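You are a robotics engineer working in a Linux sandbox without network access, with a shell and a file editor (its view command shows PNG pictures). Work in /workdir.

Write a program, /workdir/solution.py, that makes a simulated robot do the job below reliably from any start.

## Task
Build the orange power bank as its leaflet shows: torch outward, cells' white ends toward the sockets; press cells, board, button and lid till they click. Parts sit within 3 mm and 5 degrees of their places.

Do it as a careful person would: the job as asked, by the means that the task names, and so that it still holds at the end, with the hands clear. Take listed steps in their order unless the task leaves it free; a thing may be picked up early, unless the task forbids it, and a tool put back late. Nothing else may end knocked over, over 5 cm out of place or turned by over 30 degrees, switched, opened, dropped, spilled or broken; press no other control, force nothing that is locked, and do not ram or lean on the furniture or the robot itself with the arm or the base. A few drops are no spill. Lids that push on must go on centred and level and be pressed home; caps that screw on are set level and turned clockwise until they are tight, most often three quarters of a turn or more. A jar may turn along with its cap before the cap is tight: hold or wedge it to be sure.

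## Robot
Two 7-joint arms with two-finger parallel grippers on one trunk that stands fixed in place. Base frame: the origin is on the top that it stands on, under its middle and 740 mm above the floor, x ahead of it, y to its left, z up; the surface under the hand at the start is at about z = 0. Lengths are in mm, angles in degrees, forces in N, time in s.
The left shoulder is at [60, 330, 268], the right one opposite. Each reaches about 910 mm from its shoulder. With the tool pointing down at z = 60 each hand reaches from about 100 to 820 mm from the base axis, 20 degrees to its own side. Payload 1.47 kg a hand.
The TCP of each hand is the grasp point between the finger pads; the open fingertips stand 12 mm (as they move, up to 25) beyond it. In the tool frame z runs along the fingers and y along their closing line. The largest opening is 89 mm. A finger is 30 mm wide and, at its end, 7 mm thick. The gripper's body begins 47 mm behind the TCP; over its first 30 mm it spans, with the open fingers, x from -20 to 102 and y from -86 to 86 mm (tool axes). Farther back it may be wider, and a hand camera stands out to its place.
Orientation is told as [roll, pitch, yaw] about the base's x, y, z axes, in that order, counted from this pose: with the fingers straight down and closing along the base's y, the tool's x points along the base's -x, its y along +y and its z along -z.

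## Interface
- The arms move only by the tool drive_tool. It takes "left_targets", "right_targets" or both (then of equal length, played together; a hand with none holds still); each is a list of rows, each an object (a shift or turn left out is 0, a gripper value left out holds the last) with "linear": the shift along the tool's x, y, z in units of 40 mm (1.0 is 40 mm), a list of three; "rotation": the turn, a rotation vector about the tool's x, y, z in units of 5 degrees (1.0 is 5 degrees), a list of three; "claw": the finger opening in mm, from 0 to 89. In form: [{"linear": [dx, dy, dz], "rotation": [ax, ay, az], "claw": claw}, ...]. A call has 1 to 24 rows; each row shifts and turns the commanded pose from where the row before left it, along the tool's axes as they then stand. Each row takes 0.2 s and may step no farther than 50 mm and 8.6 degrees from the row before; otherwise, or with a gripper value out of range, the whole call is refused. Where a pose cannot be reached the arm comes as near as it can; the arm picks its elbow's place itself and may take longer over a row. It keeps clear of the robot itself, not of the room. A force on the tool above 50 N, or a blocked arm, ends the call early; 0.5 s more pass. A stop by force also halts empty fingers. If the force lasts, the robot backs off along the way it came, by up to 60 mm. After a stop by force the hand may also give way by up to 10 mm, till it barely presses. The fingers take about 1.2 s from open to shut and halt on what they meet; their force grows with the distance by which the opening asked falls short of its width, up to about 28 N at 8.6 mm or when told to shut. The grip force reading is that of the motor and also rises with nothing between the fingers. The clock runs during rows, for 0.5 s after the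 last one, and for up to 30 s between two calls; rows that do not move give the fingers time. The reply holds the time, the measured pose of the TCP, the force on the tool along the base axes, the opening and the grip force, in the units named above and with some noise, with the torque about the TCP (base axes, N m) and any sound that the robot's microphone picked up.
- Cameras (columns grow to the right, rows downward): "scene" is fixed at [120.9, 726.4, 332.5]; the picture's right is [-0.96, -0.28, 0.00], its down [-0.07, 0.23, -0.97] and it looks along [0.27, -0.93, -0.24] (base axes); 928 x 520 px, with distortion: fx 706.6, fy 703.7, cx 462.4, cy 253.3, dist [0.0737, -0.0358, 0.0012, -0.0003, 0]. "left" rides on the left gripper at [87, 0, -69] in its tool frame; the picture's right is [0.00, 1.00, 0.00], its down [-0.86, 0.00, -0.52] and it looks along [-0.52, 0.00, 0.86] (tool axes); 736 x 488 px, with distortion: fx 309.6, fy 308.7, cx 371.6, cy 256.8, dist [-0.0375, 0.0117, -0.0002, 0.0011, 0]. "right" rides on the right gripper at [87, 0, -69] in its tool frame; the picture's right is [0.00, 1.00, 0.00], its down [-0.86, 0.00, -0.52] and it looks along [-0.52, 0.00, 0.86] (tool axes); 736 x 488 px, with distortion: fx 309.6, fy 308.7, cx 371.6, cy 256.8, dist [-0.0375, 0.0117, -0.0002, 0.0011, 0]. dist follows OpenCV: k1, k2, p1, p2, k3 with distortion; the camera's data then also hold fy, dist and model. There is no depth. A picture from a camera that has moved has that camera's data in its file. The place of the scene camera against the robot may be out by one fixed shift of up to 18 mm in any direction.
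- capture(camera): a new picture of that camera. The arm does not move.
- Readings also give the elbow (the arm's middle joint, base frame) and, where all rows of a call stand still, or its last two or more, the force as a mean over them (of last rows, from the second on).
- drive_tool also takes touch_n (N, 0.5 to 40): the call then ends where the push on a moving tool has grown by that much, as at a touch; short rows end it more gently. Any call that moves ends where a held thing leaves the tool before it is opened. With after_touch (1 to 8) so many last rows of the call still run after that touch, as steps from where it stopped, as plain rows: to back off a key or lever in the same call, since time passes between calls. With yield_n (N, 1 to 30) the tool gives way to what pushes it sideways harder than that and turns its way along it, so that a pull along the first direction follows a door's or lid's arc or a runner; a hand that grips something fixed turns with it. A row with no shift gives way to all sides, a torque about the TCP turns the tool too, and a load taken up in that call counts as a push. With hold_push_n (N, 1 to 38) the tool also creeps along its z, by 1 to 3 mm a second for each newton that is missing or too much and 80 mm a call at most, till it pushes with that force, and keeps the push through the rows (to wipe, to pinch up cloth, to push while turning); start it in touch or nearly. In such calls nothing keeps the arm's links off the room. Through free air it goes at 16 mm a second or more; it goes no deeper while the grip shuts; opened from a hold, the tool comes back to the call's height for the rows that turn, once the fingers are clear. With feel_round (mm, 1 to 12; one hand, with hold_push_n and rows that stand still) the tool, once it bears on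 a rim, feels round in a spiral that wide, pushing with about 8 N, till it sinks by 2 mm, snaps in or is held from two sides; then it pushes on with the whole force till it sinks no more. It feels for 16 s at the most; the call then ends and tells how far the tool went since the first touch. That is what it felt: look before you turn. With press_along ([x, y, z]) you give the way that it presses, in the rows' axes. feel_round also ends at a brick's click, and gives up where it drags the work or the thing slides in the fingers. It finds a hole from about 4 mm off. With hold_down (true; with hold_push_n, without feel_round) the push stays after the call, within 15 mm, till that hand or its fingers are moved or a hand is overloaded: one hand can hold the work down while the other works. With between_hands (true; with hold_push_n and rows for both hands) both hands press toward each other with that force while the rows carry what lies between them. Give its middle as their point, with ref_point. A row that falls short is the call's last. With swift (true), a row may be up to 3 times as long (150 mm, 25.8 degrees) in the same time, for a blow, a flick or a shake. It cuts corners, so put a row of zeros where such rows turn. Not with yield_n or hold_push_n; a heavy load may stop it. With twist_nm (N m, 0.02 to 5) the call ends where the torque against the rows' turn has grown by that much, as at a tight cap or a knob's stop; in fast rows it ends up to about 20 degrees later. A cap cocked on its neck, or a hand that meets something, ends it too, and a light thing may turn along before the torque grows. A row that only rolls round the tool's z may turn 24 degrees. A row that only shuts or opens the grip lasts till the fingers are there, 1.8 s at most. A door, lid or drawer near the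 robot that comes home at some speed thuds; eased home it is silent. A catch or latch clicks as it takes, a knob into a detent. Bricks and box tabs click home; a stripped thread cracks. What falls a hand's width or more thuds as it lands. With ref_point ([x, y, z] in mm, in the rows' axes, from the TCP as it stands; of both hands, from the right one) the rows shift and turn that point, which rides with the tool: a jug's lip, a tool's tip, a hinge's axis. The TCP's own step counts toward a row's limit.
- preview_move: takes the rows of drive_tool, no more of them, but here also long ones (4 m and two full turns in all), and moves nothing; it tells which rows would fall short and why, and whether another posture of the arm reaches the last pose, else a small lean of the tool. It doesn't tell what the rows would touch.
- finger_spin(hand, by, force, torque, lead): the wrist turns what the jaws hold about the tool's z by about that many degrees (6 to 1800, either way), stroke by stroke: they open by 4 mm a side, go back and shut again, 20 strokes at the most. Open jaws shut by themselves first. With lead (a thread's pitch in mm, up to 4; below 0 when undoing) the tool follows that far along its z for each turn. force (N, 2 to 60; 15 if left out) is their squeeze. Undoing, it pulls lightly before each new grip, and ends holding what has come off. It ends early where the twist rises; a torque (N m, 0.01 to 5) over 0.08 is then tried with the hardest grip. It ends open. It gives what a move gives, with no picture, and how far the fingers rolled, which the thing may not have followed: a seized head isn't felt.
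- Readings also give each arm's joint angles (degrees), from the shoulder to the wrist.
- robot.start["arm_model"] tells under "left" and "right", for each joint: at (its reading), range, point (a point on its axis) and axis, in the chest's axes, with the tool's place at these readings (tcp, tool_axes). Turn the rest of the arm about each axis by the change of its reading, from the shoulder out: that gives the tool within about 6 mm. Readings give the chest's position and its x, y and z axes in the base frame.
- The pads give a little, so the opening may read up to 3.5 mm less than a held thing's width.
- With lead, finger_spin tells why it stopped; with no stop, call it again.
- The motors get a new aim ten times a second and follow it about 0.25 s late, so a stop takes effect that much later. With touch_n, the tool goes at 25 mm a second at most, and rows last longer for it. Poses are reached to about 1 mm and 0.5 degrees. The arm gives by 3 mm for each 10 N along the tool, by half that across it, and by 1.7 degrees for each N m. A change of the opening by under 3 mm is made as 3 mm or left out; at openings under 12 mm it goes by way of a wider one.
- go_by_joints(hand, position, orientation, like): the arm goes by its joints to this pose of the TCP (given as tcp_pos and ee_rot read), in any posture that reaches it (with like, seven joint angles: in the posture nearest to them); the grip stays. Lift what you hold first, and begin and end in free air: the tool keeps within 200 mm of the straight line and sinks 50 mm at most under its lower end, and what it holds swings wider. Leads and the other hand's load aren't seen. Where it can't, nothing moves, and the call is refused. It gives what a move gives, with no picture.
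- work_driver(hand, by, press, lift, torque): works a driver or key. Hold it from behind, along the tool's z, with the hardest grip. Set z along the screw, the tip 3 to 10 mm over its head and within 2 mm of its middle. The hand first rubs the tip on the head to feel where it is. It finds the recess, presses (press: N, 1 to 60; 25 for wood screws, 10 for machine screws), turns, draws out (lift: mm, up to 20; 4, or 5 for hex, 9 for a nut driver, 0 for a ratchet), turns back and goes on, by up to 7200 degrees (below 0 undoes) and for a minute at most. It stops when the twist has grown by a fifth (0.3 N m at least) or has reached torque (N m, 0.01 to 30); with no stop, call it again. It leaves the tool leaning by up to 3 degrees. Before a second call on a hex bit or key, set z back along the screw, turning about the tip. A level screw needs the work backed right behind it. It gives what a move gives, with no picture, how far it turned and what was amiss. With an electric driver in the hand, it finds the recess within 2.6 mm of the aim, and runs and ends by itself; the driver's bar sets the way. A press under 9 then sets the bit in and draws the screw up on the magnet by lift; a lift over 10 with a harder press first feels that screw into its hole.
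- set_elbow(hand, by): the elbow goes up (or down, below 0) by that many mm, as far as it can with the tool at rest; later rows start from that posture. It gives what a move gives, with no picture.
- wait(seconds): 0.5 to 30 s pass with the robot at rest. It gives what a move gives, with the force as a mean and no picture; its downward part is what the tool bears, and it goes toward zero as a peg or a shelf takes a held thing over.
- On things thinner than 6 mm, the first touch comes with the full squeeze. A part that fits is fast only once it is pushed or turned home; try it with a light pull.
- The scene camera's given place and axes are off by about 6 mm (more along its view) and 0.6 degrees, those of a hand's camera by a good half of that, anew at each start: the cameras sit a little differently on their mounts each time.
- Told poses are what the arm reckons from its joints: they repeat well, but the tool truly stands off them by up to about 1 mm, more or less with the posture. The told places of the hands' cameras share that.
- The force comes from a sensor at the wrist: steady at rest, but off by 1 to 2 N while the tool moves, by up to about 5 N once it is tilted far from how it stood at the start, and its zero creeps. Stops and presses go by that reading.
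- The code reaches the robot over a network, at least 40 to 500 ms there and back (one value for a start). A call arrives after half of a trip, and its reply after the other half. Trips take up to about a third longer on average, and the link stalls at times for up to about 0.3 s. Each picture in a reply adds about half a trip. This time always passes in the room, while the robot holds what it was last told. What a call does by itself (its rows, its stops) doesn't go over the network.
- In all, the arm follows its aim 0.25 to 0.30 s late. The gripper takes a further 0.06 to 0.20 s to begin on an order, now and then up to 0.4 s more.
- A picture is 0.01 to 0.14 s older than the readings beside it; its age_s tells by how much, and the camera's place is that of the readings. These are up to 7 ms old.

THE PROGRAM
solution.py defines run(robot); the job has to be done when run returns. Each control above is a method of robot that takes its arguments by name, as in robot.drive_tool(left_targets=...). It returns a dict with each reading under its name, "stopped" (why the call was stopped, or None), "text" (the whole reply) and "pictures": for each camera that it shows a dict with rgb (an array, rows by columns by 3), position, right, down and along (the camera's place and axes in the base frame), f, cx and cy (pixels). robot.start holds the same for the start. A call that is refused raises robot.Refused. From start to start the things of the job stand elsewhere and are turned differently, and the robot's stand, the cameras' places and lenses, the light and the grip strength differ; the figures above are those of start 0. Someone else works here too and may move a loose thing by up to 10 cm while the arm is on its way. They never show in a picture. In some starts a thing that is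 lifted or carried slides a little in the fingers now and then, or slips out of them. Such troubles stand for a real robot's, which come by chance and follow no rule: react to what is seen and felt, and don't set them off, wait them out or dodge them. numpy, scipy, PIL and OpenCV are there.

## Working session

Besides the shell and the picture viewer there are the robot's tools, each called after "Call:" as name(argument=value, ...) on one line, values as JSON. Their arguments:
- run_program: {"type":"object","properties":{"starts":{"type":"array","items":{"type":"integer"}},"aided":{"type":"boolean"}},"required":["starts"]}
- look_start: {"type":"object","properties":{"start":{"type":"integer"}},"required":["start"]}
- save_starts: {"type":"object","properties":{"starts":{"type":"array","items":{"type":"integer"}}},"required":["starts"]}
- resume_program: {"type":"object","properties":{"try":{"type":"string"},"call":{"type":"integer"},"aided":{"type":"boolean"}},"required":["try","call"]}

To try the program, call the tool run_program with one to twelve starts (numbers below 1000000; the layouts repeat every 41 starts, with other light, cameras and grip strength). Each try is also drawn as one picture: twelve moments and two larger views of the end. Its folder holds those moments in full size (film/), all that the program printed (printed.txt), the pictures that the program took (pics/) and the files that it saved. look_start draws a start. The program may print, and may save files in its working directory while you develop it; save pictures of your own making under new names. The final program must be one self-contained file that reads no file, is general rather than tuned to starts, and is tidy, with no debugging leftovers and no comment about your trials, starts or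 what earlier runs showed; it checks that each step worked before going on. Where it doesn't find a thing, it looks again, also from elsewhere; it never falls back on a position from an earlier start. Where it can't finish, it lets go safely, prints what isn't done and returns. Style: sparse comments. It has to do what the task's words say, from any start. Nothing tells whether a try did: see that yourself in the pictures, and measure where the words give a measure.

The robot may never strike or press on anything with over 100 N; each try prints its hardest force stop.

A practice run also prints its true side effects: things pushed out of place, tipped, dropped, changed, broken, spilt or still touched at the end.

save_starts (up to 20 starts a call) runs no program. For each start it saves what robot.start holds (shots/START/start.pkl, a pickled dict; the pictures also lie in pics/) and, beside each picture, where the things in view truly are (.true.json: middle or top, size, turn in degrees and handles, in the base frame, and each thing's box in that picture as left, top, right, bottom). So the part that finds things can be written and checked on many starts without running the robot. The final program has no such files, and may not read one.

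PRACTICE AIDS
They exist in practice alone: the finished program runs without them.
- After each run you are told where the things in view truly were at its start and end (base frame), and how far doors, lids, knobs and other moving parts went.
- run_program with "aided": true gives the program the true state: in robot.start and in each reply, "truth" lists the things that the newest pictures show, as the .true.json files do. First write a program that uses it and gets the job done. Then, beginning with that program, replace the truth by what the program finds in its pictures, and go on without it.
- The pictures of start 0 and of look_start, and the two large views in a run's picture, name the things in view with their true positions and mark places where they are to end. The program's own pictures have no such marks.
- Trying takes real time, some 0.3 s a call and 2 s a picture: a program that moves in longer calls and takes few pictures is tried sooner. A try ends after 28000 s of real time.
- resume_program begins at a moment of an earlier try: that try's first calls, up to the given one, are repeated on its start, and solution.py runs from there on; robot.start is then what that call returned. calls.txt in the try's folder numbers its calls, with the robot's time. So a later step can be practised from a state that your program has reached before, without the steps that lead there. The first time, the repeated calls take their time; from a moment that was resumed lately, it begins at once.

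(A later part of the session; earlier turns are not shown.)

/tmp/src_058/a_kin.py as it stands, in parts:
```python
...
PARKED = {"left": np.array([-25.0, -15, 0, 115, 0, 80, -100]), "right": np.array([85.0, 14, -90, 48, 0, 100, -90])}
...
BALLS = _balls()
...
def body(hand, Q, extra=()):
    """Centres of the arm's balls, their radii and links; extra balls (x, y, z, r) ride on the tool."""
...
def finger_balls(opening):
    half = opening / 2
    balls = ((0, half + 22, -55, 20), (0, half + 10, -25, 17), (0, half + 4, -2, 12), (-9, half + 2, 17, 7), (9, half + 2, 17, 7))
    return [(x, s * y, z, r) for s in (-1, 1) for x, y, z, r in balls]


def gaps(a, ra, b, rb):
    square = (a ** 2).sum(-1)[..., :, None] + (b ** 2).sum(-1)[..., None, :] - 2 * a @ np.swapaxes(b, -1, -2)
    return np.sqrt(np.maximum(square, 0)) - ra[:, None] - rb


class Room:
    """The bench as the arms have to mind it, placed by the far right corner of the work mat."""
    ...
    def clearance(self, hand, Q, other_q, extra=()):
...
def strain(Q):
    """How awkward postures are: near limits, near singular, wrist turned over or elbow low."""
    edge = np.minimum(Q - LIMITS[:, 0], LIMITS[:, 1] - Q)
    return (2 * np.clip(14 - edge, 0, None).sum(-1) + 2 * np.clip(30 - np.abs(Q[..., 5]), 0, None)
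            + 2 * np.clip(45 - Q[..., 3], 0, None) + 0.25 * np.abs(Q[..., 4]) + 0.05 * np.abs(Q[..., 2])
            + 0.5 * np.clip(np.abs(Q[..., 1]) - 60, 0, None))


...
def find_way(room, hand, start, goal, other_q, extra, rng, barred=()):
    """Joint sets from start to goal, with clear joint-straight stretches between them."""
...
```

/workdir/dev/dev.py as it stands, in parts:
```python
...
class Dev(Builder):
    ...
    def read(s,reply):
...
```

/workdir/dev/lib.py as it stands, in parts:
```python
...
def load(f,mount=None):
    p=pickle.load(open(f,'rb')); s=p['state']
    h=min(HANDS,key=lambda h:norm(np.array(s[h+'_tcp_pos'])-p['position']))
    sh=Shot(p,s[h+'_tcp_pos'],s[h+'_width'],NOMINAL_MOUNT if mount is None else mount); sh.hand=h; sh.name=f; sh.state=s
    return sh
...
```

Call:
resume_program(try="071_start23", call=529, aided=true)

```text
start 23: the program ran to its end; ended at 908 s after 0 calls; force stops 0; side effects: none; picture: runs/072_start23/film.png
truly, at the start (base frame, mm): orange bank shell middle [60.0, -164.0, 6.0], turned 110.0 degrees; white torch plate middle [272.0, -307.0, 15.0], turned -110.0 degrees; blue contact plate middle [259.0, -343.0, 15.0], turned -110.0 degrees; black socket plate middle [247.0, -379.0, 15.0], turned -110.0 degrees; grey foam pad middle [415.0, -373.0, 15.0], turned -88.0 degrees; grey foam pad middle [477.0, -371.0, 15.0], turned -88.0 degrees; green battery cell middle [279.0, -153.0, 9.0], turned -83.0 degrees; green battery cell middle [488.0, -148.0, 9.0], turned 86.0 degrees; green battery cell middle [430.0, 8.0, 9.0], turned 171.0 degrees; green battery cell middle [366.0, -206.0, 9.0], turned -18.0 degrees; red power board middle [364.0, -276.0, 17.0], turned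 -70.0 degrees; orange bank lid middle [472.0, -497.0, 7.0], turned 0.0 degrees; foam pad rest middle [446.0, -372.0, 7.0], turned -88.0 degrees; grey plate rest middle [259.0, -343.0, 5.0], turned -110.0 degrees; power board rest middle [364.0, -276.0, 7.0], turned -70.0 degrees; leaflet middle [619.0, -230.0, 133.0], turned -90.0 degrees
truly, at the end (base frame, mm): orange bank shell middle [56.0, -164.0, 6.0], turned 169.0 degrees; blue contact plate middle [73.0, -167.0, 14.0], turned 169.0 degrees; black socket plate middle [-32.0, -147.0, 14.0], turned 169.0 degrees; grey foam pad middle [415.0, -373.0, 15.0], turned -88.0 degrees; grey foam pad middle [477.0, -371.0, 15.0], turned -88.0 degrees; green battery cell middle [109.0, -162.0, 16.0], turned 167.0 degrees; green battery cell middle [39.0, -149.0, 12.0], turned 169.0 degrees; green battery cell middle [105.0, -185.0, 12.0], turned 169.0 degrees; green battery cell middle [35.0, -171.0, 12.0], turned 169.0 degrees; red power board middle [-15.0, -154.0, 15.0], turned 168.0 degrees; yellow push button middle [-5.0, -138.0, 18.0], turned -5.0 degrees; orange bank lid middle [472.0, -497.0, 7.0], turned 0.0 degrees; red scrap tray middle [380.0, 505.0, 10.0], turned -90.0 degrees; white cell rest middle [305.0, -55.0, 3.0], turned -90.0 degrees; grey plate rest middle [259.0, -343.0, 5.0], turned -110.0 degrees; purple back cover middle [325.0, 350.0, 35.0], turned -90.0 degrees
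{'left_tcp_pos': [423.9, 498.9, 334.6], 'left_ee_rot': [0.0, -0.3, 105.0], 'left_width': 50.4, 'left_joint angles': [-24.5, -15.1, -0.2, 115.1, -0.3, 79.9, -99.6], 'right_tcp_pos': [-7.6, -152.3, 94.5], 'right_ee_rot': [0.0, -0.1, -10.1], 'right_width': 0.0, 'right_joint angles': [-153.6, -59.5, -66.9, 162.2, 121.1, -67.7, -161.2], "left joints allow a turn about the tool's z of": [80.0, -280.0]}
```

```bash
cd /workdir; cat dev/lib.py | head -30; cat > /tmp/t1.py <<'E'
import time
exec(open('/workdir/src/a_kin.py').read())
np.set_printoptions(precision=1,suppress=True,linewidth=200)
room=Room((511,-520))
q=np.array([-153.6, -59.5, -66.9, 162.2, 121.1, -67.7, -161.2])
def detail(hand,Q,other_q,extra):
    P, radii, links = body(hand, Q, extra)
    x, y, z = P[..., 0], P[..., 1], P[..., 2]
    out={}
    out['wall']=(y-room.wall-radii-14*(links<7))[:,links>1].min(1)
    arm = (links > 1) & (np.arange(len(links)) < len(BALLS))
    out['table']=(z - radii - 12 * (links < 7))[:, arm].min(1) - 10
    moving = links > 1
    radii = radii + 7 * (links < 7) * moving
    out['mast']=gaps(P[:, moving], radii[moving], room.MAST[:,:3], room.MAST[:,3]).min((1, 2)) - 2
    near, far = links < 3, links > 4
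    out['self1']=gaps(P[:, far], radii[far], P[:, near], radii[near]).min((1, 2)) - 3
    near, far = (links == 3) | (links == 4), links == 7
    out['self2']=gaps(P[:, far], radii[far], P[:, near], radii[near]).min((1, 2)) + 7
    return out
print(room.clearance('right',q,PARKED['left'],finger_balls(0)),detail('right',q,PARKED['left'],finger_balls(0)),strain(q))
t=time.time(); w=find_way(room,'right',q,PARKED['right'],PARKED['left'],finger_balls(0),np.random.default_rng(0)); print(w,time.time()-t)
E
python3 /tmp/t1.py; grep -n "mat_right\|corner" src/e_find.py | head
```

```text
import pickle,glob,json,sys,time
for f in ('a_kin','c_see','d_parts'): exec(open(f'/workdir/src/{f}.py').read())
np.set_printoptions(precision=2,suppress=True,linewidth=200)
def load(f,mount=None):
    p=pickle.load(open(f,'rb')); s=p['state']
    h=min(HANDS,key=lambda h:norm(np.array(s[h+'_tcp_pos'])-p['position']))
    sh=Shot(p,s[h+'_tcp_pos'],s[h+'_width'],NOMINAL_MOUNT if mount is None else mount); sh.hand=h; sh.name=f; sh.state=s
    return sh
def ortho(shot,T,x,y,z,res):
    a,b=np.meshgrid(np.arange(x[0],x[1],res)+res/2,np.arange(y[1],y[0],-res)-res/2)
    uv=shot.pixels(apply(T,np.stack([a,b,a*0+z],-1))).astype('f4')
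    return np.clip(cv2.remap(shot.rgb,uv,None,cv2.INTER_CUBIC),0,255).astype('u1')
def save(f,im): cv2.imwrite(f,np.ascontiguousarray(im[...,::-1]))
def grid(im,x,y,res,step=10):
    im=np.ascontiguousarray(im)
    for v in np.arange(np.ceil(x[0]/step)*step,x[1],step):
        c=int((v-x[0])/res); cv2.line(im,(c,0),(c,8),(255,255,0)); cv2.putText(im,'%d'%v,(c-8,22),0,.4,(255,255,0))
        for w in np.arange(np.ceil(y[0]/step)*step,y[1],step): cv2.circle(im,(c,int((y[1]-w)/res)),1,(255,255,0),-1)
    for w in np.arange(np.ceil(y[0]/step)*step,y[1],step):
        r=int((y[1]-w)/res); cv2.line(im,(0,r),(8,r),(255,255,0)); cv2.putText(im,'%d'%w,(10,r+4),0,.4,(255,255,0))
    return im
def overlay(shot,items,sc=3,crop=None,gam=1.0):
    pts=[]
    for shape,pose in items:
        i,uv,n,rim=visible_edges(shot,shape,pose); pts.append(uv)
    al=np.vstack(pts)
    if crop is None: crop=np.r_[np.maximum(al.min(0)-15,0),np.minimum(al.max(0)+15,shot.size)].astype(int)
    x0,y0,x1,y1=crop
    im=cv2.resize((255*(shot.rgb[y0:y1,x0:x1]/255)**gam).astype('u1'),None,fx=sc,fy=sc,interpolation=cv2.INTER_CUBIC)
    for k,uv in enumerate(pts):
[58.7] {'wall': array([129.6]), 'table': array([134.5]), 'mast': array([58.7]), 'self1': array([69.2]), 'self2': array([128.2])} 34.019999999999975
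None 65.44034361839294
35:def mat_corner(shots):
36:    """The far right corner of the work mat."""
82:        corners = apply(things[0].pose, things[0].shape.corners)
83:        low, high = corners.min(0), corners.max(0)
121:        self.x, self.y = (30, room.front + 25), (room.mat_right - 70, room.mat_right + 700)
142:        points = level_grid(10, (70, self.room.front), self.room.mat_right + np.array([-20, 640]), 10)
266:    top = np.array([0, 0, thing.shape.corners[:, 2].max()])
269:        yield raised(pose, max(0, -apply(pose, thing.shape.corners)[:, 2].min()))
```

```bash
cd /workdir; ls -lt dev | head -80; sed -n 268,286p src/f_job.py; cat src/d_parts.py | sed -n 90,242p
```

```text
total 520
-rw-r--r-- 1 agent agent 112799 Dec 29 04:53 final_071.py
-rw-r--r-- 1 agent agent   1083 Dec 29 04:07 slips.py
-rw-r--r-- 1 agent agent   9333 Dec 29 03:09 dev.py
-rw-r--r-- 1 agent agent    655 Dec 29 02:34 embeds.py
-rw-r--r-- 1 agent agent   1140 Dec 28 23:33 tilts.py
-rw-r--r-- 1 agent agent   1276 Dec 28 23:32 endcheck.py
-rw-r--r-- 1 agent agent    907 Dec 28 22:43 unused.py
-rw-r--r-- 1 agent agent    425 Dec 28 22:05 t3.py
-rw-r--r-- 1 agent agent    708 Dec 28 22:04 t2.py
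-rw-r--r-- 1 agent agent    740 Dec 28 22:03 t1.py
-rw-r--r-- 1 agent agent   1193 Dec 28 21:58 pr.py
-rw-r--r-- 1 agent agent   1328 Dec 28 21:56 fr.py
-rw-r--r-- 1 agent agent   1033 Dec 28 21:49 loadst.py
-rw-r--r-- 1 agent agent    278 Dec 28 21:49 show.sh
-rw-r--r-- 1 agent agent   2216 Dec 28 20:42 sb.py
-rw-r--r-- 1 agent agent   1727 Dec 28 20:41 lb.py
-rw-r--r-- 1 agent agent   1536 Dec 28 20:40 pb.py
-rw-r--r-- 1 agent agent    792 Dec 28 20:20 shellerr.py
-rw-r--r-- 1 agent agent   1293 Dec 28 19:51 elb.py
-rw-r--r-- 1 agent agent    829 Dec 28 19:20 h3.py
-rw-r--r-- 1 agent agent   1490 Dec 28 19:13 l1.py
-rw-r--r-- 1 agent agent    895 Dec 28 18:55 wall.py
-rw-r--r-- 1 agent agent    767 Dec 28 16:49 clr.py
-rw-r--r-- 1 agent agent   1363 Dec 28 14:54 b1.py
-rw-r--r-- 1 agent agent    646 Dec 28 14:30 k1.py
-rw-r--r-- 1 agent agent   1143 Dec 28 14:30 k2.py
-rw-r--r-- 1 agent agent    920 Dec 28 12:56 off.py
-rw-r--r-- 1 agent agent   1102 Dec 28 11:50 h5.py
-rw-r--r-- 1 agent agent   1038 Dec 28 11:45 sv1.py
-rw-r--r-- 1 agent agent   2531 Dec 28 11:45 h2.py
-rw-r--r-- 1 agent agent    452 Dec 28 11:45 sum.sh
-rw-r--r-- 1 agent agent   1094 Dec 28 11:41 h4.py
-rw-r--r-- 1 agent agent   1375 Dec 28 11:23 q1.py
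-rw-r--r-- 1 agent agent   1918 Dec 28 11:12 x6.py
-rw-r--r-- 1 agent agent   1351 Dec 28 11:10 p6.py
-rw-r--r-- 1 agent agent    668 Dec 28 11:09 p5.py
-rw-r--r-- 1 agent agent   2275 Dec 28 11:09 p4.py
-rw-r--r-- 1 agent agent    818 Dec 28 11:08 p3.py
-rw-r--r-- 1 agent agent    974 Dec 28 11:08 p2.py
-rw-r--r-- 1 agent agent   1119 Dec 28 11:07 p1.py
-rw-r--r-- 1 agent agent   1232 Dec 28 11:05 x5.py
-rw-r--r-- 1 agent agent    830 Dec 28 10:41 x4.py
-rw-r--r-- 1 agent agent    243 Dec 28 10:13 x3.py
-rw-r--r-- 1 agent agent    338 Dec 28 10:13 ed.py
-rw-r--r-- 1 agent agent    610 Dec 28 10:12 lift.py
-rw-r--r-- 1 agent agent   1097 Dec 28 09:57 ref3.py
-rw-r--r-- 1 agent agent   1326 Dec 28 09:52 ref2.py
-rw-r--r-- 1 agent agent   1087 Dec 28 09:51 ref.py
-rw-r--r-- 1 agent agent    704 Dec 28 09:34 embed.py
-rw-r--r-- 1 agent agent   3136 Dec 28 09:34 lib.py
-rw-r--r-- 1 agent agent    341 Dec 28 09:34 n.sh
-rw-r--r-- 1 agent agent   1250 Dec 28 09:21 hd.py
-rw-r--r-- 1 agent agent    835 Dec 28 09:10 sv.py
-rw-r--r-- 1 agent agent    373 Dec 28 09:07 h1.py
-rw-r--r-- 1 agent agent    704 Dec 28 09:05 g2.py
-rw-r--r-- 1 agent agent    735 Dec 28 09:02 x2.py
-rw-r--r-- 1 agent agent    994 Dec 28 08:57 x1.py
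-rw-r--r-- 1 agent agent    928 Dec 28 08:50 s.py
-rw-r--r-- 1 agent agent    211 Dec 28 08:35 mc.py
-rw-r--r-- 1 agent agent   1464 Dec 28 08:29 e12.py
-rw-r--r-- 1 agent agent   1780 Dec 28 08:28 reach.py
-rw-r--r-- 1 agent agent    362 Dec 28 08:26 g1.py
-rw-r--r-- 1 agent agent    437 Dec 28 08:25 e11.py
-rw-r--r-- 1 agent agent   1585 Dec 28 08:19 e10.py
-rw-r--r-- 1 agent agent   2750 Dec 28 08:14 e9.py
-rw-r--r-- 1 agent agent   2400 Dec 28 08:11 xp.py
-rw-r--r-- 1 agent agent   1731 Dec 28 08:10 e8.py
-rw-r--r-- 1 agent agent   2052 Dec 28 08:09 f8.py
-rw-r--r-- 1 agent agent   2672 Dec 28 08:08 f7.py
-rw-r--r-- 1 agent agent   1124 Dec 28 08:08 f6.py
-rw-r--r-- 1 agent agent   5657 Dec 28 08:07 bundle.py
-rw-r--r-- 1 agent agent   1454 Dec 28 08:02 e7.py
-rw-r--r-- 1 agent agent   1360 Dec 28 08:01 f5.py
-rw-r--r-- 1 agent agent   1094 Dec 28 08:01 mounts.pkl
-rw-r--r-- 1 agent agent    696 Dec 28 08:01 f4.py
-rw-r--r-- 1 agent agent  32263 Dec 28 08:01 shellfit.pkl
-rw-r--r-- 1 agent agent   1223 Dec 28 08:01 f3.py
-rw-r--r-- 1 agent agent   2393 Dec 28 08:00 f2.py
-rw-r--r-- 1 agent agent    842 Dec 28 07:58 f1.py
                cost += price + 8 * max(0, 3 - gap) + 80 * max(0, 1.2 - gap) + 120 * grasp.probe * max(0, abs(tool[2, 1]) - 0.05)
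                if cost < best.cost:
                    best = Reach(cost, pose, posture, opening, 0)
        return best

    def reach_place(self, hand, places, thing, hold, width, near):
        """The easiest of some (pose, price) places for a part held with the tool at this pose in its frame."""
        best, opening, things = NO_REACH, max(width + 4.5, 12), self.around(thing)
        for pose, price in places:
            tool = pose @ hold
            lift = least_lift(thing.kind, tool, opening, things)
            price += 3 * lift + 14 * max(0, lift - 6.5)
            if price < best.cost:
                cost, posture = self.posture(hand, raised(tool, lift), opening, near)
                if cost + price < best.cost:
                    best = Reach(cost + price, pose, posture, opening, lift)
        return best

    def seats(self, kind, seat):
FALLEN = {
    "lying torch plate": Fallen("torch plate", PLATE_LAID, 90, [drum(6.3, (2, 2.6), 2, "ink", (3, 0)), drum(4.6, (2, 2.9), 2, "yellow", (3, 0))]),
    "prone torch plate": Fallen("torch plate", PLATE_LAID @ HALF_TURN, 90, []),
    "lying contact plate": Fallen("contact plate", PLATE_LAID, 90, [box((-2.3, 7.6), (s * 6.1, s * 16.1), (2, 2.6), "ink") for s in SIDES]),
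    "lying socket plate": Fallen("socket plate", PLATE_LAID, 90, [box((-2, 4.2), (s * 2.2, s * 15.7), (2, 2.6), "ink") for s in SIDES]),
    "prone board": Fallen("board", frame((0, 0, 8.2), turn_about(1, 180)), 108, []),
    "lying button": Fallen("button", frame((-6.75, 0, 6.1), turn_about(1, 90)), 78, []),
    "upturned button": Fallen("button", frame((0, 0, 13.5), turn_about(1, 180)), 66, []),
}
SHAPES.update((kind, Shape([solid.moved(f.laid) for solid in SHAPES[f.part].solids] + f.marks, 1.0)) for kind, f in FALLEN.items())
ROUND_TOPPED = Shape([drum(radius, span, 0, "yellow", (0, 6.1)) for radius, span in ((6.1, (-6.75, 5.6)), (5.1, (5.6, 6.75)))], 0.7)
ON_END = frame((0, 10.5, 20.27), turn_about(0, 90))


# ---------------------------------------------------------------- grasps

class Grasp:
    """The tool's pose in a part's frame. Those that are not direct serve only to bring a part to a better spot.

    With a probe, the fingers go up to that much deeper, till they touch what the part lies on."""

    def __init__(self, width, tips, yaw, shift=0.0, lean=0.0, direct=True, price=0.0, probe=0.0, aside=0.0):
        corner = 12.5 * abs(np.sin(np.radians(lean)))
        self.tips = frame((shift, 0, tips + corner)) @ down(0, 0, 0, yaw) @ frame((aside, 0, 0), turn_about(1, lean))
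        self.pose = self.tips @ frame((0, 0, -tip_of(width)))
        self.width, self.direct, self.probe = width, direct, probe
        self.price = price + abs(lean) + 0.04 * lean ** 2


def grasps_of(kind):
    ways, leans = (0, 180), (0, -12, 12, -24, 24)
    if kind in SLOTS:
        return [Grasp(2.5, tips - abs(lean) / 20, yaw, 0, lean, price=10 * (tips - 11)) for tips in (11, 14) for yaw in (-90, 90) for lean in leans]
    if kind == "lying button":
        return [Grasp(12.2, 2.8, 0, -4, STEEP)] + [
            Grasp(width, 2, yaw + way, 0, lean, False, abs(aside), 0, aside + 6 * np.sign(lean))
            for width, yaw in ((12.2, 0), (13.5, 90)) for way in ways for lean in leans for aside in ((0, 4 * np.sign(lean)) if lean else (0, -9, 9))]
    if kind == "upturned button":
        return [Grasp(12.2, 2.8, 0, -6, STEEP)] + [Grasp(12.2, 5.5, yaw, 7.5, 0, False) for yaw in ways]
    if kind in FALLEN:
        long, short, shift = (39, 30, 2.5) if kind == "prone board" else (40.5, 21, -1.5)
        return ([Grasp(long, 3.5, 0, shift, STEEP, probe=4.5)]
                + [Grasp(width, 2.8, yaw + way, 0, lean, False, abs(aside), 4.5, aside + 12.5 * np.sign(lean))
                   for width, yaw, reach in ((long, 0, 6), (short, 90, 14)) for way in ways
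                   for lean in (0, -15, 15, -30, 30, 45) for aside in (0, -reach, reach)])
    if kind == "cell":
        return ([Grasp(18.5, -2.2, yaw, shift, 0, price=abs(shift)) for yaw in ways for shift in (0, -13, 13)]
                + [Grasp(18.5, -6, yaw, shift, lean, False, abs(shift)) for yaw in ways for shift in (0, -24, 24)
                   for lean in (0, -18, 18, -32, 32)]
                + [Grasp(64, -5, yaw, 0, lean, False, 10 + abs(aside), 0, aside) for yaw in (-90, 90)
                   for lean, aside in ((0, 0), (0, -9), (0, 9), (-25, 0), (25, 0), (-25, -12), (25, 12))])
    if kind == "board":
        return ([Grasp(31, 3, yaw, -0.7, lean, lean == 0) for yaw in ways for lean in (0, -10, 10)]
                + [Grasp(31, 5, yaw, shift, 0, False, 20) for yaw in ways for shift in (-0.7, 11, 18)]
                + [Grasp(31, 2.5, yaw, 7.5, lean, False, 0, 0, 9 * np.sign(lean)) for yaw in ways for lean in (-20, 20, -32, 32)]
                + [Grasp(30.5, 2.3, yaw, 0, 0, False, 60 + abs(aside), 4.5, aside) for yaw in (-90, 90) for aside in (0, -12, 12)])
    if kind == "button":
        return ([Grasp(12.2, 5.5, yaw, 7.5) for yaw in ways]
                + [Grasp(12.2, 2.5, 0, 0, lean, False) for lean in (0, -18, 18, -32, 32, 45)])
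    if kind == "pad":
        return ([Grasp(39, -3 - abs(lean) / 20, 0, 0, lean) for lean in leans]
                + [Grasp(39, 2.8, 0, shift, 0, True, 60 + abs(shift), 5) for shift in (0, -14, 14)]
                + [Grasp(64, 2.8, 90, 0, 0, False, 70 + abs(aside), 5, aside) for aside in (0, -10, 10)])
    return ([Grasp(46.4, 3, yaw, shift, lean, price=abs(shift)) for yaw in ways for shift in (0, -30, 30) for lean in leans]
            + [Grasp(46.4, tips, yaw, shift, 0, False, abs(shift) + 4 * tips) for tips in (6, 10) for yaw in ways
               for shift in (0, -50, 50, -72, 72) if kind == "lid"])


POINTING = [Grasp(0, 0, yaw, 0, lean) for lean in (0, -12, 12, -24, 24) for yaw in (0, 180)]


def twins_of(kind):
    """Turns that leave a part looking the same, each with a price."""
    if kind == "cell":
        return [(frame(rot=turn_about(0, a)), 2 * abs(a)) for a in (0, -8, 8, -LEAN, LEAN)]
    turns = range(0, 360, 30) if kind in ("button", "upturned button") else (0, 180) if kind == "pad" else (0,)
    return [(flat(0, 0, 0, a), 0) for a in turns]


class Thing:
    """A stray thing may lean on others. Sure is the weight of what has shown which way round it lies."""

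    def __init__(self, kind, pose, stray=False, sure=0.05):
        self.kind, self.pose, self.stray, self.sure, self.shape = kind, pose, stray, sure, SHAPES[kind]
        self.part = FALLEN[kind].part if kind in FALLEN else kind

    def play(self, shift, height, turn):
        """How far off the pose may be, along and about its own axes."""
        half = np.ptp(self.shape.corners, axis=0) / 2
        lean = np.minimum(3 * height, 100 * height / half[[1, 0]]) if self.stray else (0, 4 * (self.kind in SLOTS) + (self.kind == "cell"))
        spin = (0, 1, 1) if self.kind in ("cell", "lying button") else self.part != "button"
        return np.r_[shift, shift, height, np.maximum(np.r_[lean, turn] * spin, 0.02)]

    def foot(self, pose):
        """The middle of the edge that is lowest in this pose."""
        return self.shape.corners[np.argmin(apply(pose, self.shape.corners)[:, 2])] * [1, 0, 1]

    def standing(self):
        turn = frame(rot=turn_about(1, -FALLEN[self.kind].turn))
        return turn @ frame(-self.foot(turn))

    def put_at(self, pose):
        """The thing as it is after it has been let go in this pose."""
        if self.kind not in FALLEN or tilt_of(pose) < 45:
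            return Thing(self.kind, pose, sure=self.sure)
        thing = Thing(self.part, pose @ FALLEN[self.kind].laid)
        if self.kind == "upturned button":
            thing = Thing("lying button", thing.pose @ inv(FALLEN["lying button"].laid), sure=1)
        foot, yaw = thing.foot(thing.pose), np.degrees(np.arctan2(-thing.pose[0, 1], thing.pose[1, 1]))
        thing.pose = flat(*apply(thing.pose, foot)[:2], 0, yaw) @ flat(-foot[0], 0)
        return thing


FIXTURES = [Thing("mast", flat(0, 0))] + [Thing("arm base", flat(*SHOULDER[hand][:2])) for hand in HANDS]


class Load:
    """A part in a hand; the offset is its pose in the tool's frame."""

    def __init__(self, hand, thing, grasp, offset, width):
        self.hand, self.thing, self.grasp, self.offset, self.width = hand, thing, grasp, offset, width

    def balls(self):
        corners = self.thing.shape.corners
        low, high = corners.min(0), corners.max(0)
        spots = [(x, y, low[2] + 4) for x in np.linspace(low[0] + 4, high[0] - 4, 4) for y in (low[1] + 4, high[1] - 4)]
        return [(*p, 5) for p in apply(self.offset, spots)]

    def gone(self, width, grip):
        return width < self.width - min(4, 0.5 * self.width) or grip < 0.8


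STEPS = ([(kind, flat(x, 0, FLOOR)) for kind, x in SLOTS.items()]
         + [("cell", flat(x, s * LANE, FLOOR + CELL_RADIUS + 0.2)) for x in BAYS for s in SIDES]
         + [("board", flat(BOARD_X, 0, PEDESTAL)), ("button", flat(BUTTON_X, 0, PEDESTAL + 3.6))]
         + [("pad", flat(x, 0, FLOOR + 2 * CELL_RADIUS + 0.2)) for x in BAYS] + [("lid", flat(0, 0, RIM))])
MISTAKES = {"shell": [HALF_TURN], "cell": [flat(-10.8, 0, 0, 180)]}  # poses that look much alike from afar
RESTING = {"cell": CELL_RADIUS}
RACK = {"torch plate": flat(-38, 0, 4), "contact plate": flat(0, 0, 4), "socket plate": flat(38, 0, 4)}
RESTING_PADS = [Thing("pad", flat(0, 31 * s, 13)) for s in SIDES]
PRESS_SPOTS = {"cell": [(x, 0, CELL_RADIUS) for x in (0, 0, 1, 12, -12)], "board": [(x, 0, 8.2) for x in (0, -8, 4)],
               "button": [(0, 0, 13.5)] * 2, "lid": [(x, 0, 15) for x in (0, -45, 35)]}

# entry: height over its seat at which a part meets the shell. proud: how far it may stand up when let go.
# slide: the least shift in the fingers that the camera can tell. leeway: how far off it may lie before it is pressed.
Manner = collections.namedtuple("Manner", "entry proud slide leeway nudges")
ROUND_ABOUT = [(0, 0), (0, 0), (1.2, 0), (-1.2, 0), (0, 1.2), (0, -1.2), (2.4, 0), (-2.4, 0)]
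ALONG_SLOT = [(0, 0), (0, 3), (0, -3), (0, 0), (0, 6), (0, -6)]
ALONG_BAY = [(0, 0), (1.3, 0), (-1.3, 0), (2.8, 0), (-2.8, 0), (0, 0)]
MANNERS = {kind: Manner(RIM - FLOOR + 2, 5, 3, 3, ALONG_SLOT) for kind in SLOTS}
MANNERS.update(cell=Manner(RIM - FLOOR, 5.5, 2, 4, ALONG_BAY), board=Manner(3.5, 6.3, 2.2, 2.2, ROUND_ABOUT),
               button=Manner(2, 7, 2.5, 2.3, ROUND_ABOUT), pad=Manner(1, 4, np.inf, 2, ROUND_ABOUT),
               lid=Manner(14.5, 2.8, 0.8, 3, [(0, 0), (0, 0), (0, 0.6), (0, -0.6)]))
```

```bash
cd /workdir; ls shots | head -30; ls shots/0 shots/0/pics; cat dev/off.py; python3 - <<'E'
import json,glob
for s in range(20):
    T={}
    for f in glob.glob(f'/workdir/shots/{s}/**/*.true.json',recursive=True):
        d=json.load(open(f))
        d=d if isinstance(d,list) else d.get('things',d)
        for t in d: T[(t['name'],tuple(t['centre']))]=t
    print(s,[(n[:12],c[:2],t['yaw']) for (n,c),t in T.items() if 'shell' in n or 'leaflet' in n])
E
```

```text
0
1
10
11
12
13
14
15
16
17
18
19
2
3
4
5
6
7
8
9
shots/0:
pics
start.pkl

shots/0/pics:
000_left.json
000_left.png
000_left.true.json
000_right.json
000_right.png
000_right.true.json
000_scene.json
000_scene.png
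000_scene.true.json
exec(open('/workdir/dev/lib.py').read())
for f in ('b_arms','e_find','f_job'): exec(open(f'/workdir/src/{f}.py').read())
def offline(run,n):
    m=pickle.load(open('/workdir/runs/%s/meta.pkl'%run,'rb')); m=m[max(k for k in m if k<=n)]
    B=Builder.__new__(Builder); things=[Thing(*t) for t in m['things']]; i=[t.kind for t in things].index('shell'); B.shell=things[i]
    B.fitted=[Thing(*s) for s in STEPS[:len(things)-i-1]]; B.loose=[t for t in things[:i] if 'rest' not in t.kind and t.kind not in('mast','arm base')]; B.rests={t.kind:t for t in things[:i] if 'rest' in t.kind}
    B.todo=STEPS[len(B.fitted):]; B.barred=[]; B.hand=m['hand']; B.load=None; B.note=lambda *a:None
    B.state={h+'_joint angles':PARKED[h] for h in HANDS}
    if 'room' in m: B.room=Room(m['room'])
    else: S=shots_of(run); B.room=Room(np.array(mat_corner([shot_from(*S[k]) for k in S if S[k][1]['opening']<5][:3]))-[5,0])
    return B
0 [('orange bank ', (265.0, -91.0), -22.0), ('leaflet', (615.0, -147.0), -91.0)]
1 [('orange bank ', (266.0, -167.0), -5.0), ('leaflet', (622.0, -166.0), -91.0)]
2 [('orange bank ', (125.0, -162.0), -100.0), ('leaflet', (619.0, -130.0), -90.0)]
3 [('orange bank ', (236.0, -368.0), 42.0), ('leaflet', (569.0, 200.0), -90.0)]
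4 [('orange bank ', (328.0, -119.0), -89.0), ('leaflet', (619.0, -130.0), -90.0)]
5 [('orange bank ', (280.0, -376.0), 149.0)]
6 [('orange bank ', (203.0, -122.0), -138.0), ('leaflet', (619.0, -118.0), -90.0)]
7 [('orange bank ', (177.0, -87.0), 9.0), ('leaflet', (617.0, -101.0), -92.0)]
8 [('orange bank ', (285.0, 93.0), -180.0), ('leaflet', (616.0, -237.0), -90.0)]
9 [('orange bank ', (143.0, -123.0), 152.0), ('leaflet', (568.0, -130.0), -91.0)]
10 [('orange bank ', (277.0, -170.0), 0.0), ('leaflet', (619.0, -130.0), -90.0)]
11 [('orange bank ', (339.0, -119.0), -96.0), ('leaflet', (625.0, -142.0), -90.0)]
12 [('orange bank ', (254.0, -65.0), 2.0)]
13 [('orange bank ', (309.0, -130.0), -84.0), ('leaflet', (619.0, -112.0), -89.0)]
14 [('orange bank ', (302.0, -113.0), -81.0)]
15 [('orange bank ', (125.0, -138.0), -100.0), ('leaflet', (620.0, -115.0), -92.0)]
16 [('orange bank ', (361.0, -339.0), -100.0)]
17 [('orange bank ', (358.0, -394.0), -178.0), ('leaflet', (618.0, -254.0), -91.0)]
18 [('orange bank ', (293.0, -115.0), 122.0), ('leaflet', (619.0, -146.0), -88.0)]
19 [('orange bank ', (130.0, -109.0), 95.0), ('leaflet', (619.0, -130.0), -90.0)]
```

```bash
cd /workdir; sed -n 1,88p src/d_parts.py; ls runs | awk -F_ '{print $1}' | uniq | tail -5; python3 - <<'E'
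import pickle,glob,re,numpy as np
best={}
for f in sorted(glob.glob('/workdir/runs/0[5-7]*/meta.pkl')):
    s=int(re.search(r'start(\d+)',f).group(1))%41
    try: m=pickle.load(open(f,'rb'))
    except Exception: continue
    for k in sorted(m):
        if m[k]['things']:
            if len(m[k]['things'])>=19 and 'room' in m[k] and k<80: best[s]=(m[k]['room'],m[k]['things'])
            break
print(sorted(best))
for s in sorted(best): print(s,np.round(best[s][0]),[(k,tuple(int(v) for v in p[:2,3])) for k,p in best[s][1] if 'rest' in k])
pickle.dump(best,open('/workdir/dev/layouts.pkl','wb'))
E
```

```text
# ---------------------------------------------------------------- parts (x runs from the torch to the sockets)

RIM, FLOOR, PEDESTAL = 11.35, 2.25, 9.1
SLOTS = {"torch plate": -90.45, "contact plate": -16.82, "socket plate": 90.45}
BAYS = (-53.05, 19.45)
LANE = 11.12
CELL_RADIUS, BUTTON_X, BOARD_X = 9.25, 63.07, 71.57
LEAN = 15  # of the hand, to lay a cell in beside its neighbour
STEEP = 57  # of the hand, to take a lying part so that it can be stood up
SIDES = (-1, 1)


def tip_of(opening):
    """How far the fingertips stand beyond the TCP."""
    return np.sqrt(55 ** 2 - (opening / 2 - 9) ** 2) - 30.04


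FINGER_SEAT = twist(np.array([0.42, 0.05, -0.55, 0.06, -0.57, 0.02]))


@functools.lru_cache(40)
def finger_shape(opening):
    tip, half = tip_of(opening), opening / 2 + 0.15
    solids, links = [], []
    for s in SIDES:
        solids += [slab((tip - 38.3, tip - 0.3), (-15.1, 15.1), 4.1, (s * half, s * (half + 1.75)), 1, "black", 3),
                   slab((tip - 40, tip), (-16, 16), 3.1, (s * (half + 1.75), s * (half + 6.75)), 1, "black", 3),
                   box((-7.6, 7.6), (s * (half + 6.75), s * (half + 13.85)), (tip - 10.65, tip - 60), "black")]
        links += [box((-20, 18.5), (s * (half + 3), s * (half + 30)), (tip - 38, tip - 80)),
                  box((-20, 18.5), (s * (half - 1), s * (half + 45)), (tip - 46, tip - 80))]
    return Shape(solids, 1.5, links)


def shell_shape():
    inner = (-20.75, 20.75)
    solids = [box((-94, 94), inner, (0, FLOOR)), box((55.05, 86.1), (-15, 15), (0, PEDESTAL))]
    for s in SIDES:
        solids += [box((-94, 94), (s * 20.75, s * 23.2), (0, RIM)), box((s * 92.2, s * 94), inner, (0, 5.2))]
        solids += [box((t * 92.2, t * 94), (s * 18.1, s * 20.75), (0, RIM)) for t in SIDES]
        y, z = s * 11.35, (1, FLOOR + 0.12)
        for plus, minus in ((-31, -77.15), (41.5, -4.65)):
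            solids += [box((plus - 6.55, plus + 6.55), (y - 1.3, y + 1.3), z, "ink"),
                       box((plus - 1.3, plus + 1.3), (y - 6.55, y + 6.55), z, "ink"),
                       box((minus - 4.27, minus + 4.27), (y - 1.3, y + 1.3), z, "ink")]
    ribs = (((-88.7, -86.1), RIM), ((-20, -18.5), 10), ((-15.13, -13.6), 10), ((52.5, 55.05), RIM), ((86.1, 88.7), PEDESTAL))
    solids += [box(x, inner, (0, top)) for x, top in ribs]
    solids += [box(x, (-1.5, 1.5), (0, RIM)) for x in ((-86.1, -20), (-13.6, 52.5))]
    tabs = [box(x, (s * 6, s * 16), (4, 16)) for x in ((-86.4, -85.6), (52.2, 53.2)) for s in SIDES]
    return Shape(solids, 2.5, tabs)


def lid_shape():
    solids = [box((-94, 94), (-23.2, 23.2), (12.6, 15)), drum(6.88, (14, 15.1), 2, "ink", (BUTTON_X, 0))]
    for s in SIDES:
        solids += [box((-94, 94), (s * 20.75, s * 23.2), (0, 12.6)), box((s * 92.2, s * 94), (-18.1, 18.1), (9, 12.6))]
        solids += [box((t * 92.2, t * 94), (s * 18.1, s * 20.75), (0, 12.6)) for t in SIDES]
    return Shape(solids, 2.0)


def plate_shape(paint):
    return Shape([Solid([(-20.27, 0), (20.27, 0), (20.27, 19.1), (18.37, 21), (-18.37, 21), (-20.27, 19.1)], -1.24, 1.24, 0, paint)], 1.0)


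SHAPES = {
    "shell": shell_shape(), "lid": lid_shape(),
    "torch plate": plate_shape("white"), "contact plate": plate_shape("blue"), "socket plate": plate_shape("black"),
    "cell": Shape([drum(CELL_RADIUS, (-32, 21.2), 0, "green"), drum(CELL_RADIUS + 0.1, (21.2, 32), 0, "white")], 1.5),
    "board": Shape([box((-15.5, 13.6), (-19.5, 19.5), (0, 1.55), "red"), box((-12.05, -4.95), (-3.5, 3.5), (1, 3.6), "ink"),
                    box((-12.9, -6.2), (9.15, 15.8), (1, 5.5), "ink")]
                   + [box((0.1, 15), (s * 2.46, s * 15.5), (1.5, 8.2), "ink") for s in SIDES], 1.0),
    "button": Shape([drum(6.1, (0, 13.5), 2, "yellow")], 1.5),
    "pad": Shape([box((-32, 32), (-19.5, 19.5), (0, 3), "grey")], 1.5),
    "cell rest": Shape([box((-30, 30), (-75, 75), (0, 4), "white")], 3.0, [box((s * 20, s * 27), (-69, 69), (0, 6.5)) for s in SIDES]),
    "plate rest": Shape([box((-52, 52), (-26, 26), (0, 4), "grey")]
                        + [box((x - 4, x + 4), (-23, 23), (0, 10), "grey") for x in (-38, 0, 38)], 3.0),
    "board rest": Shape([box((-24, 24), (-28, 28), (0, 3), "white"), box((-12, 12), (-15, 15), (0, 12.5), "white")], 3.0),
    "pad rest": Shape([box((-35, 35), (-52, 52), (0, 3), "white")]
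                      + [box((-29, 29), (y - 14, y + 14), (0, 12.5), "white") for y in (-31, 31)], 3.0),
    "arm base": Shape([drum(65, (0, 14), 2, "white"), drum(54, (0, 300), 2, "white")], 50.0),
    "mast": Shape([drum(54, (0, 70), 2, "grey")], 50.0),
}

# A part that has fallen over is a kind of its own, with z up. It is righted, or brought a step nearer to that,
# by a turn that takes its -x end down; a part that is let go short of level drops the rest of the way.
HALF_TURN = flat(0, 0, 0, 180)
PLATE_LAID = frame((-10.5, 0, 1.24), turn_about(1, 90))
068
069
070
071
072
[0, 1, 2, 3, 4, 5, 6, 7, 8, 9, 10, 11, 12, 13, 14, 15, 16, 17, 18, 19]
0 [ 503. -421.] [('cell rest', (229, 46)), ('plate rest', (201, -309)), ('board rest', (299, -205)), ('pad rest', (445, -304))]
1 [ 506. -466.] [('cell rest', (305, -3)), ('plate rest', (222, -373)), ('board rest', (321, -341)), ('pad rest', (449, -356))]
2 [ 506. -421.] [('cell rest', (304, 45)), ('plate rest', (252, -307)), ('board rest', (435, -189)), ('pad rest', (389, -373))]
3 [ 455. -670.] [('cell rest', (254, -205)), ('plate rest', (210, -543)), ('board rest', (294, -538)), ('pad rest', (394, -555))]
4 [ 503. -421.] [('cell rest', (332, 42)), ('plate rest', (194, -237)), ('board rest', (291, -307)), ('pad rest', (438, -186))]
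5 [ 506. -718.] [('cell rest', (304, -254)), ('plate rest', (246, -575)), ('board rest', (335, -545)), ('pad rest', (348, -684))]
6 [ 503. -418.] [('cell rest', (304, 46)), ('plate rest', (241, -342)), ('board rest', (343, -235)), ('pad rest', (451, -204))]
7 [ 506. -421.] [('cell rest', (305, 45)), ('plate rest', (207, -291)), ('board rest', (327, -258)), ('pad rest', (412, -364))]
8 [ 506. -520.] [('cell rest', (304, -55)), ('plate rest', (184, -397)), ('board rest', (394, -379)), ('pad rest', (356, -491))]
9 [ 455. -418.] [('cell rest', (258, 29)), ('plate rest', (170, -291)), ('board rest', (258, -243)), ('pad rest', (397, -300))]
10 [ 503. -418.] [('cell rest', (305, 46)), ('plate rest', (186, -282)), ('board rest', (299, -253)), ('pad rest', (441, -303))]
11 [ 509. -421.] [('cell rest', (256, 43)), ('plate rest', (205, -280)), ('board rest', (351, -271)), ('pad rest', (365, -364))]
12 [ 506. -418.] [('cell rest', (211, 46)), ('plate rest', (232, -240)), ('board rest', (344, -250)), ('pad rest', (313, -372))]
13 [ 506. -421.] [('cell rest', (306, 45)), ('plate rest', (253, -295)), ('board rest', (327, -305)), ('pad rest', (445, -296))]
14 [ 503. -421.] [('cell rest', (304, 45)), ('plate rest', (273, -295)), ('board rest', (344, -279)), ('pad rest', (440, -318))]
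15 [ 503. -418.] [('cell rest', (305, 46)), ('plate rest', (240, -279)), ('board rest', (428, -257)), ('pad rest', (353, -386))]
16 [ 503. -616.] [('cell rest', (303, -155)), ('plate rest', (143, -463)), ('board rest', (235, -424)), ('pad rest', (442, -516))]
17 [ 503. -619.] [('cell rest', (304, -156)), ('plate rest', (167, -477)), ('board rest', (317, -511)), ('pad rest', (464, -545))]
18 [ 503. -418.] [('cell rest', (305, 44)), ('plate rest', (236, -309)), ('board rest', (361, -283)), ('pad rest', (346, -391))]
19 [ 503. -421.] [('cell rest', (184, 58)), ('plate rest', (254, -292)), ('board rest', (351, -146)), ('pad rest', (445, -328))]
```

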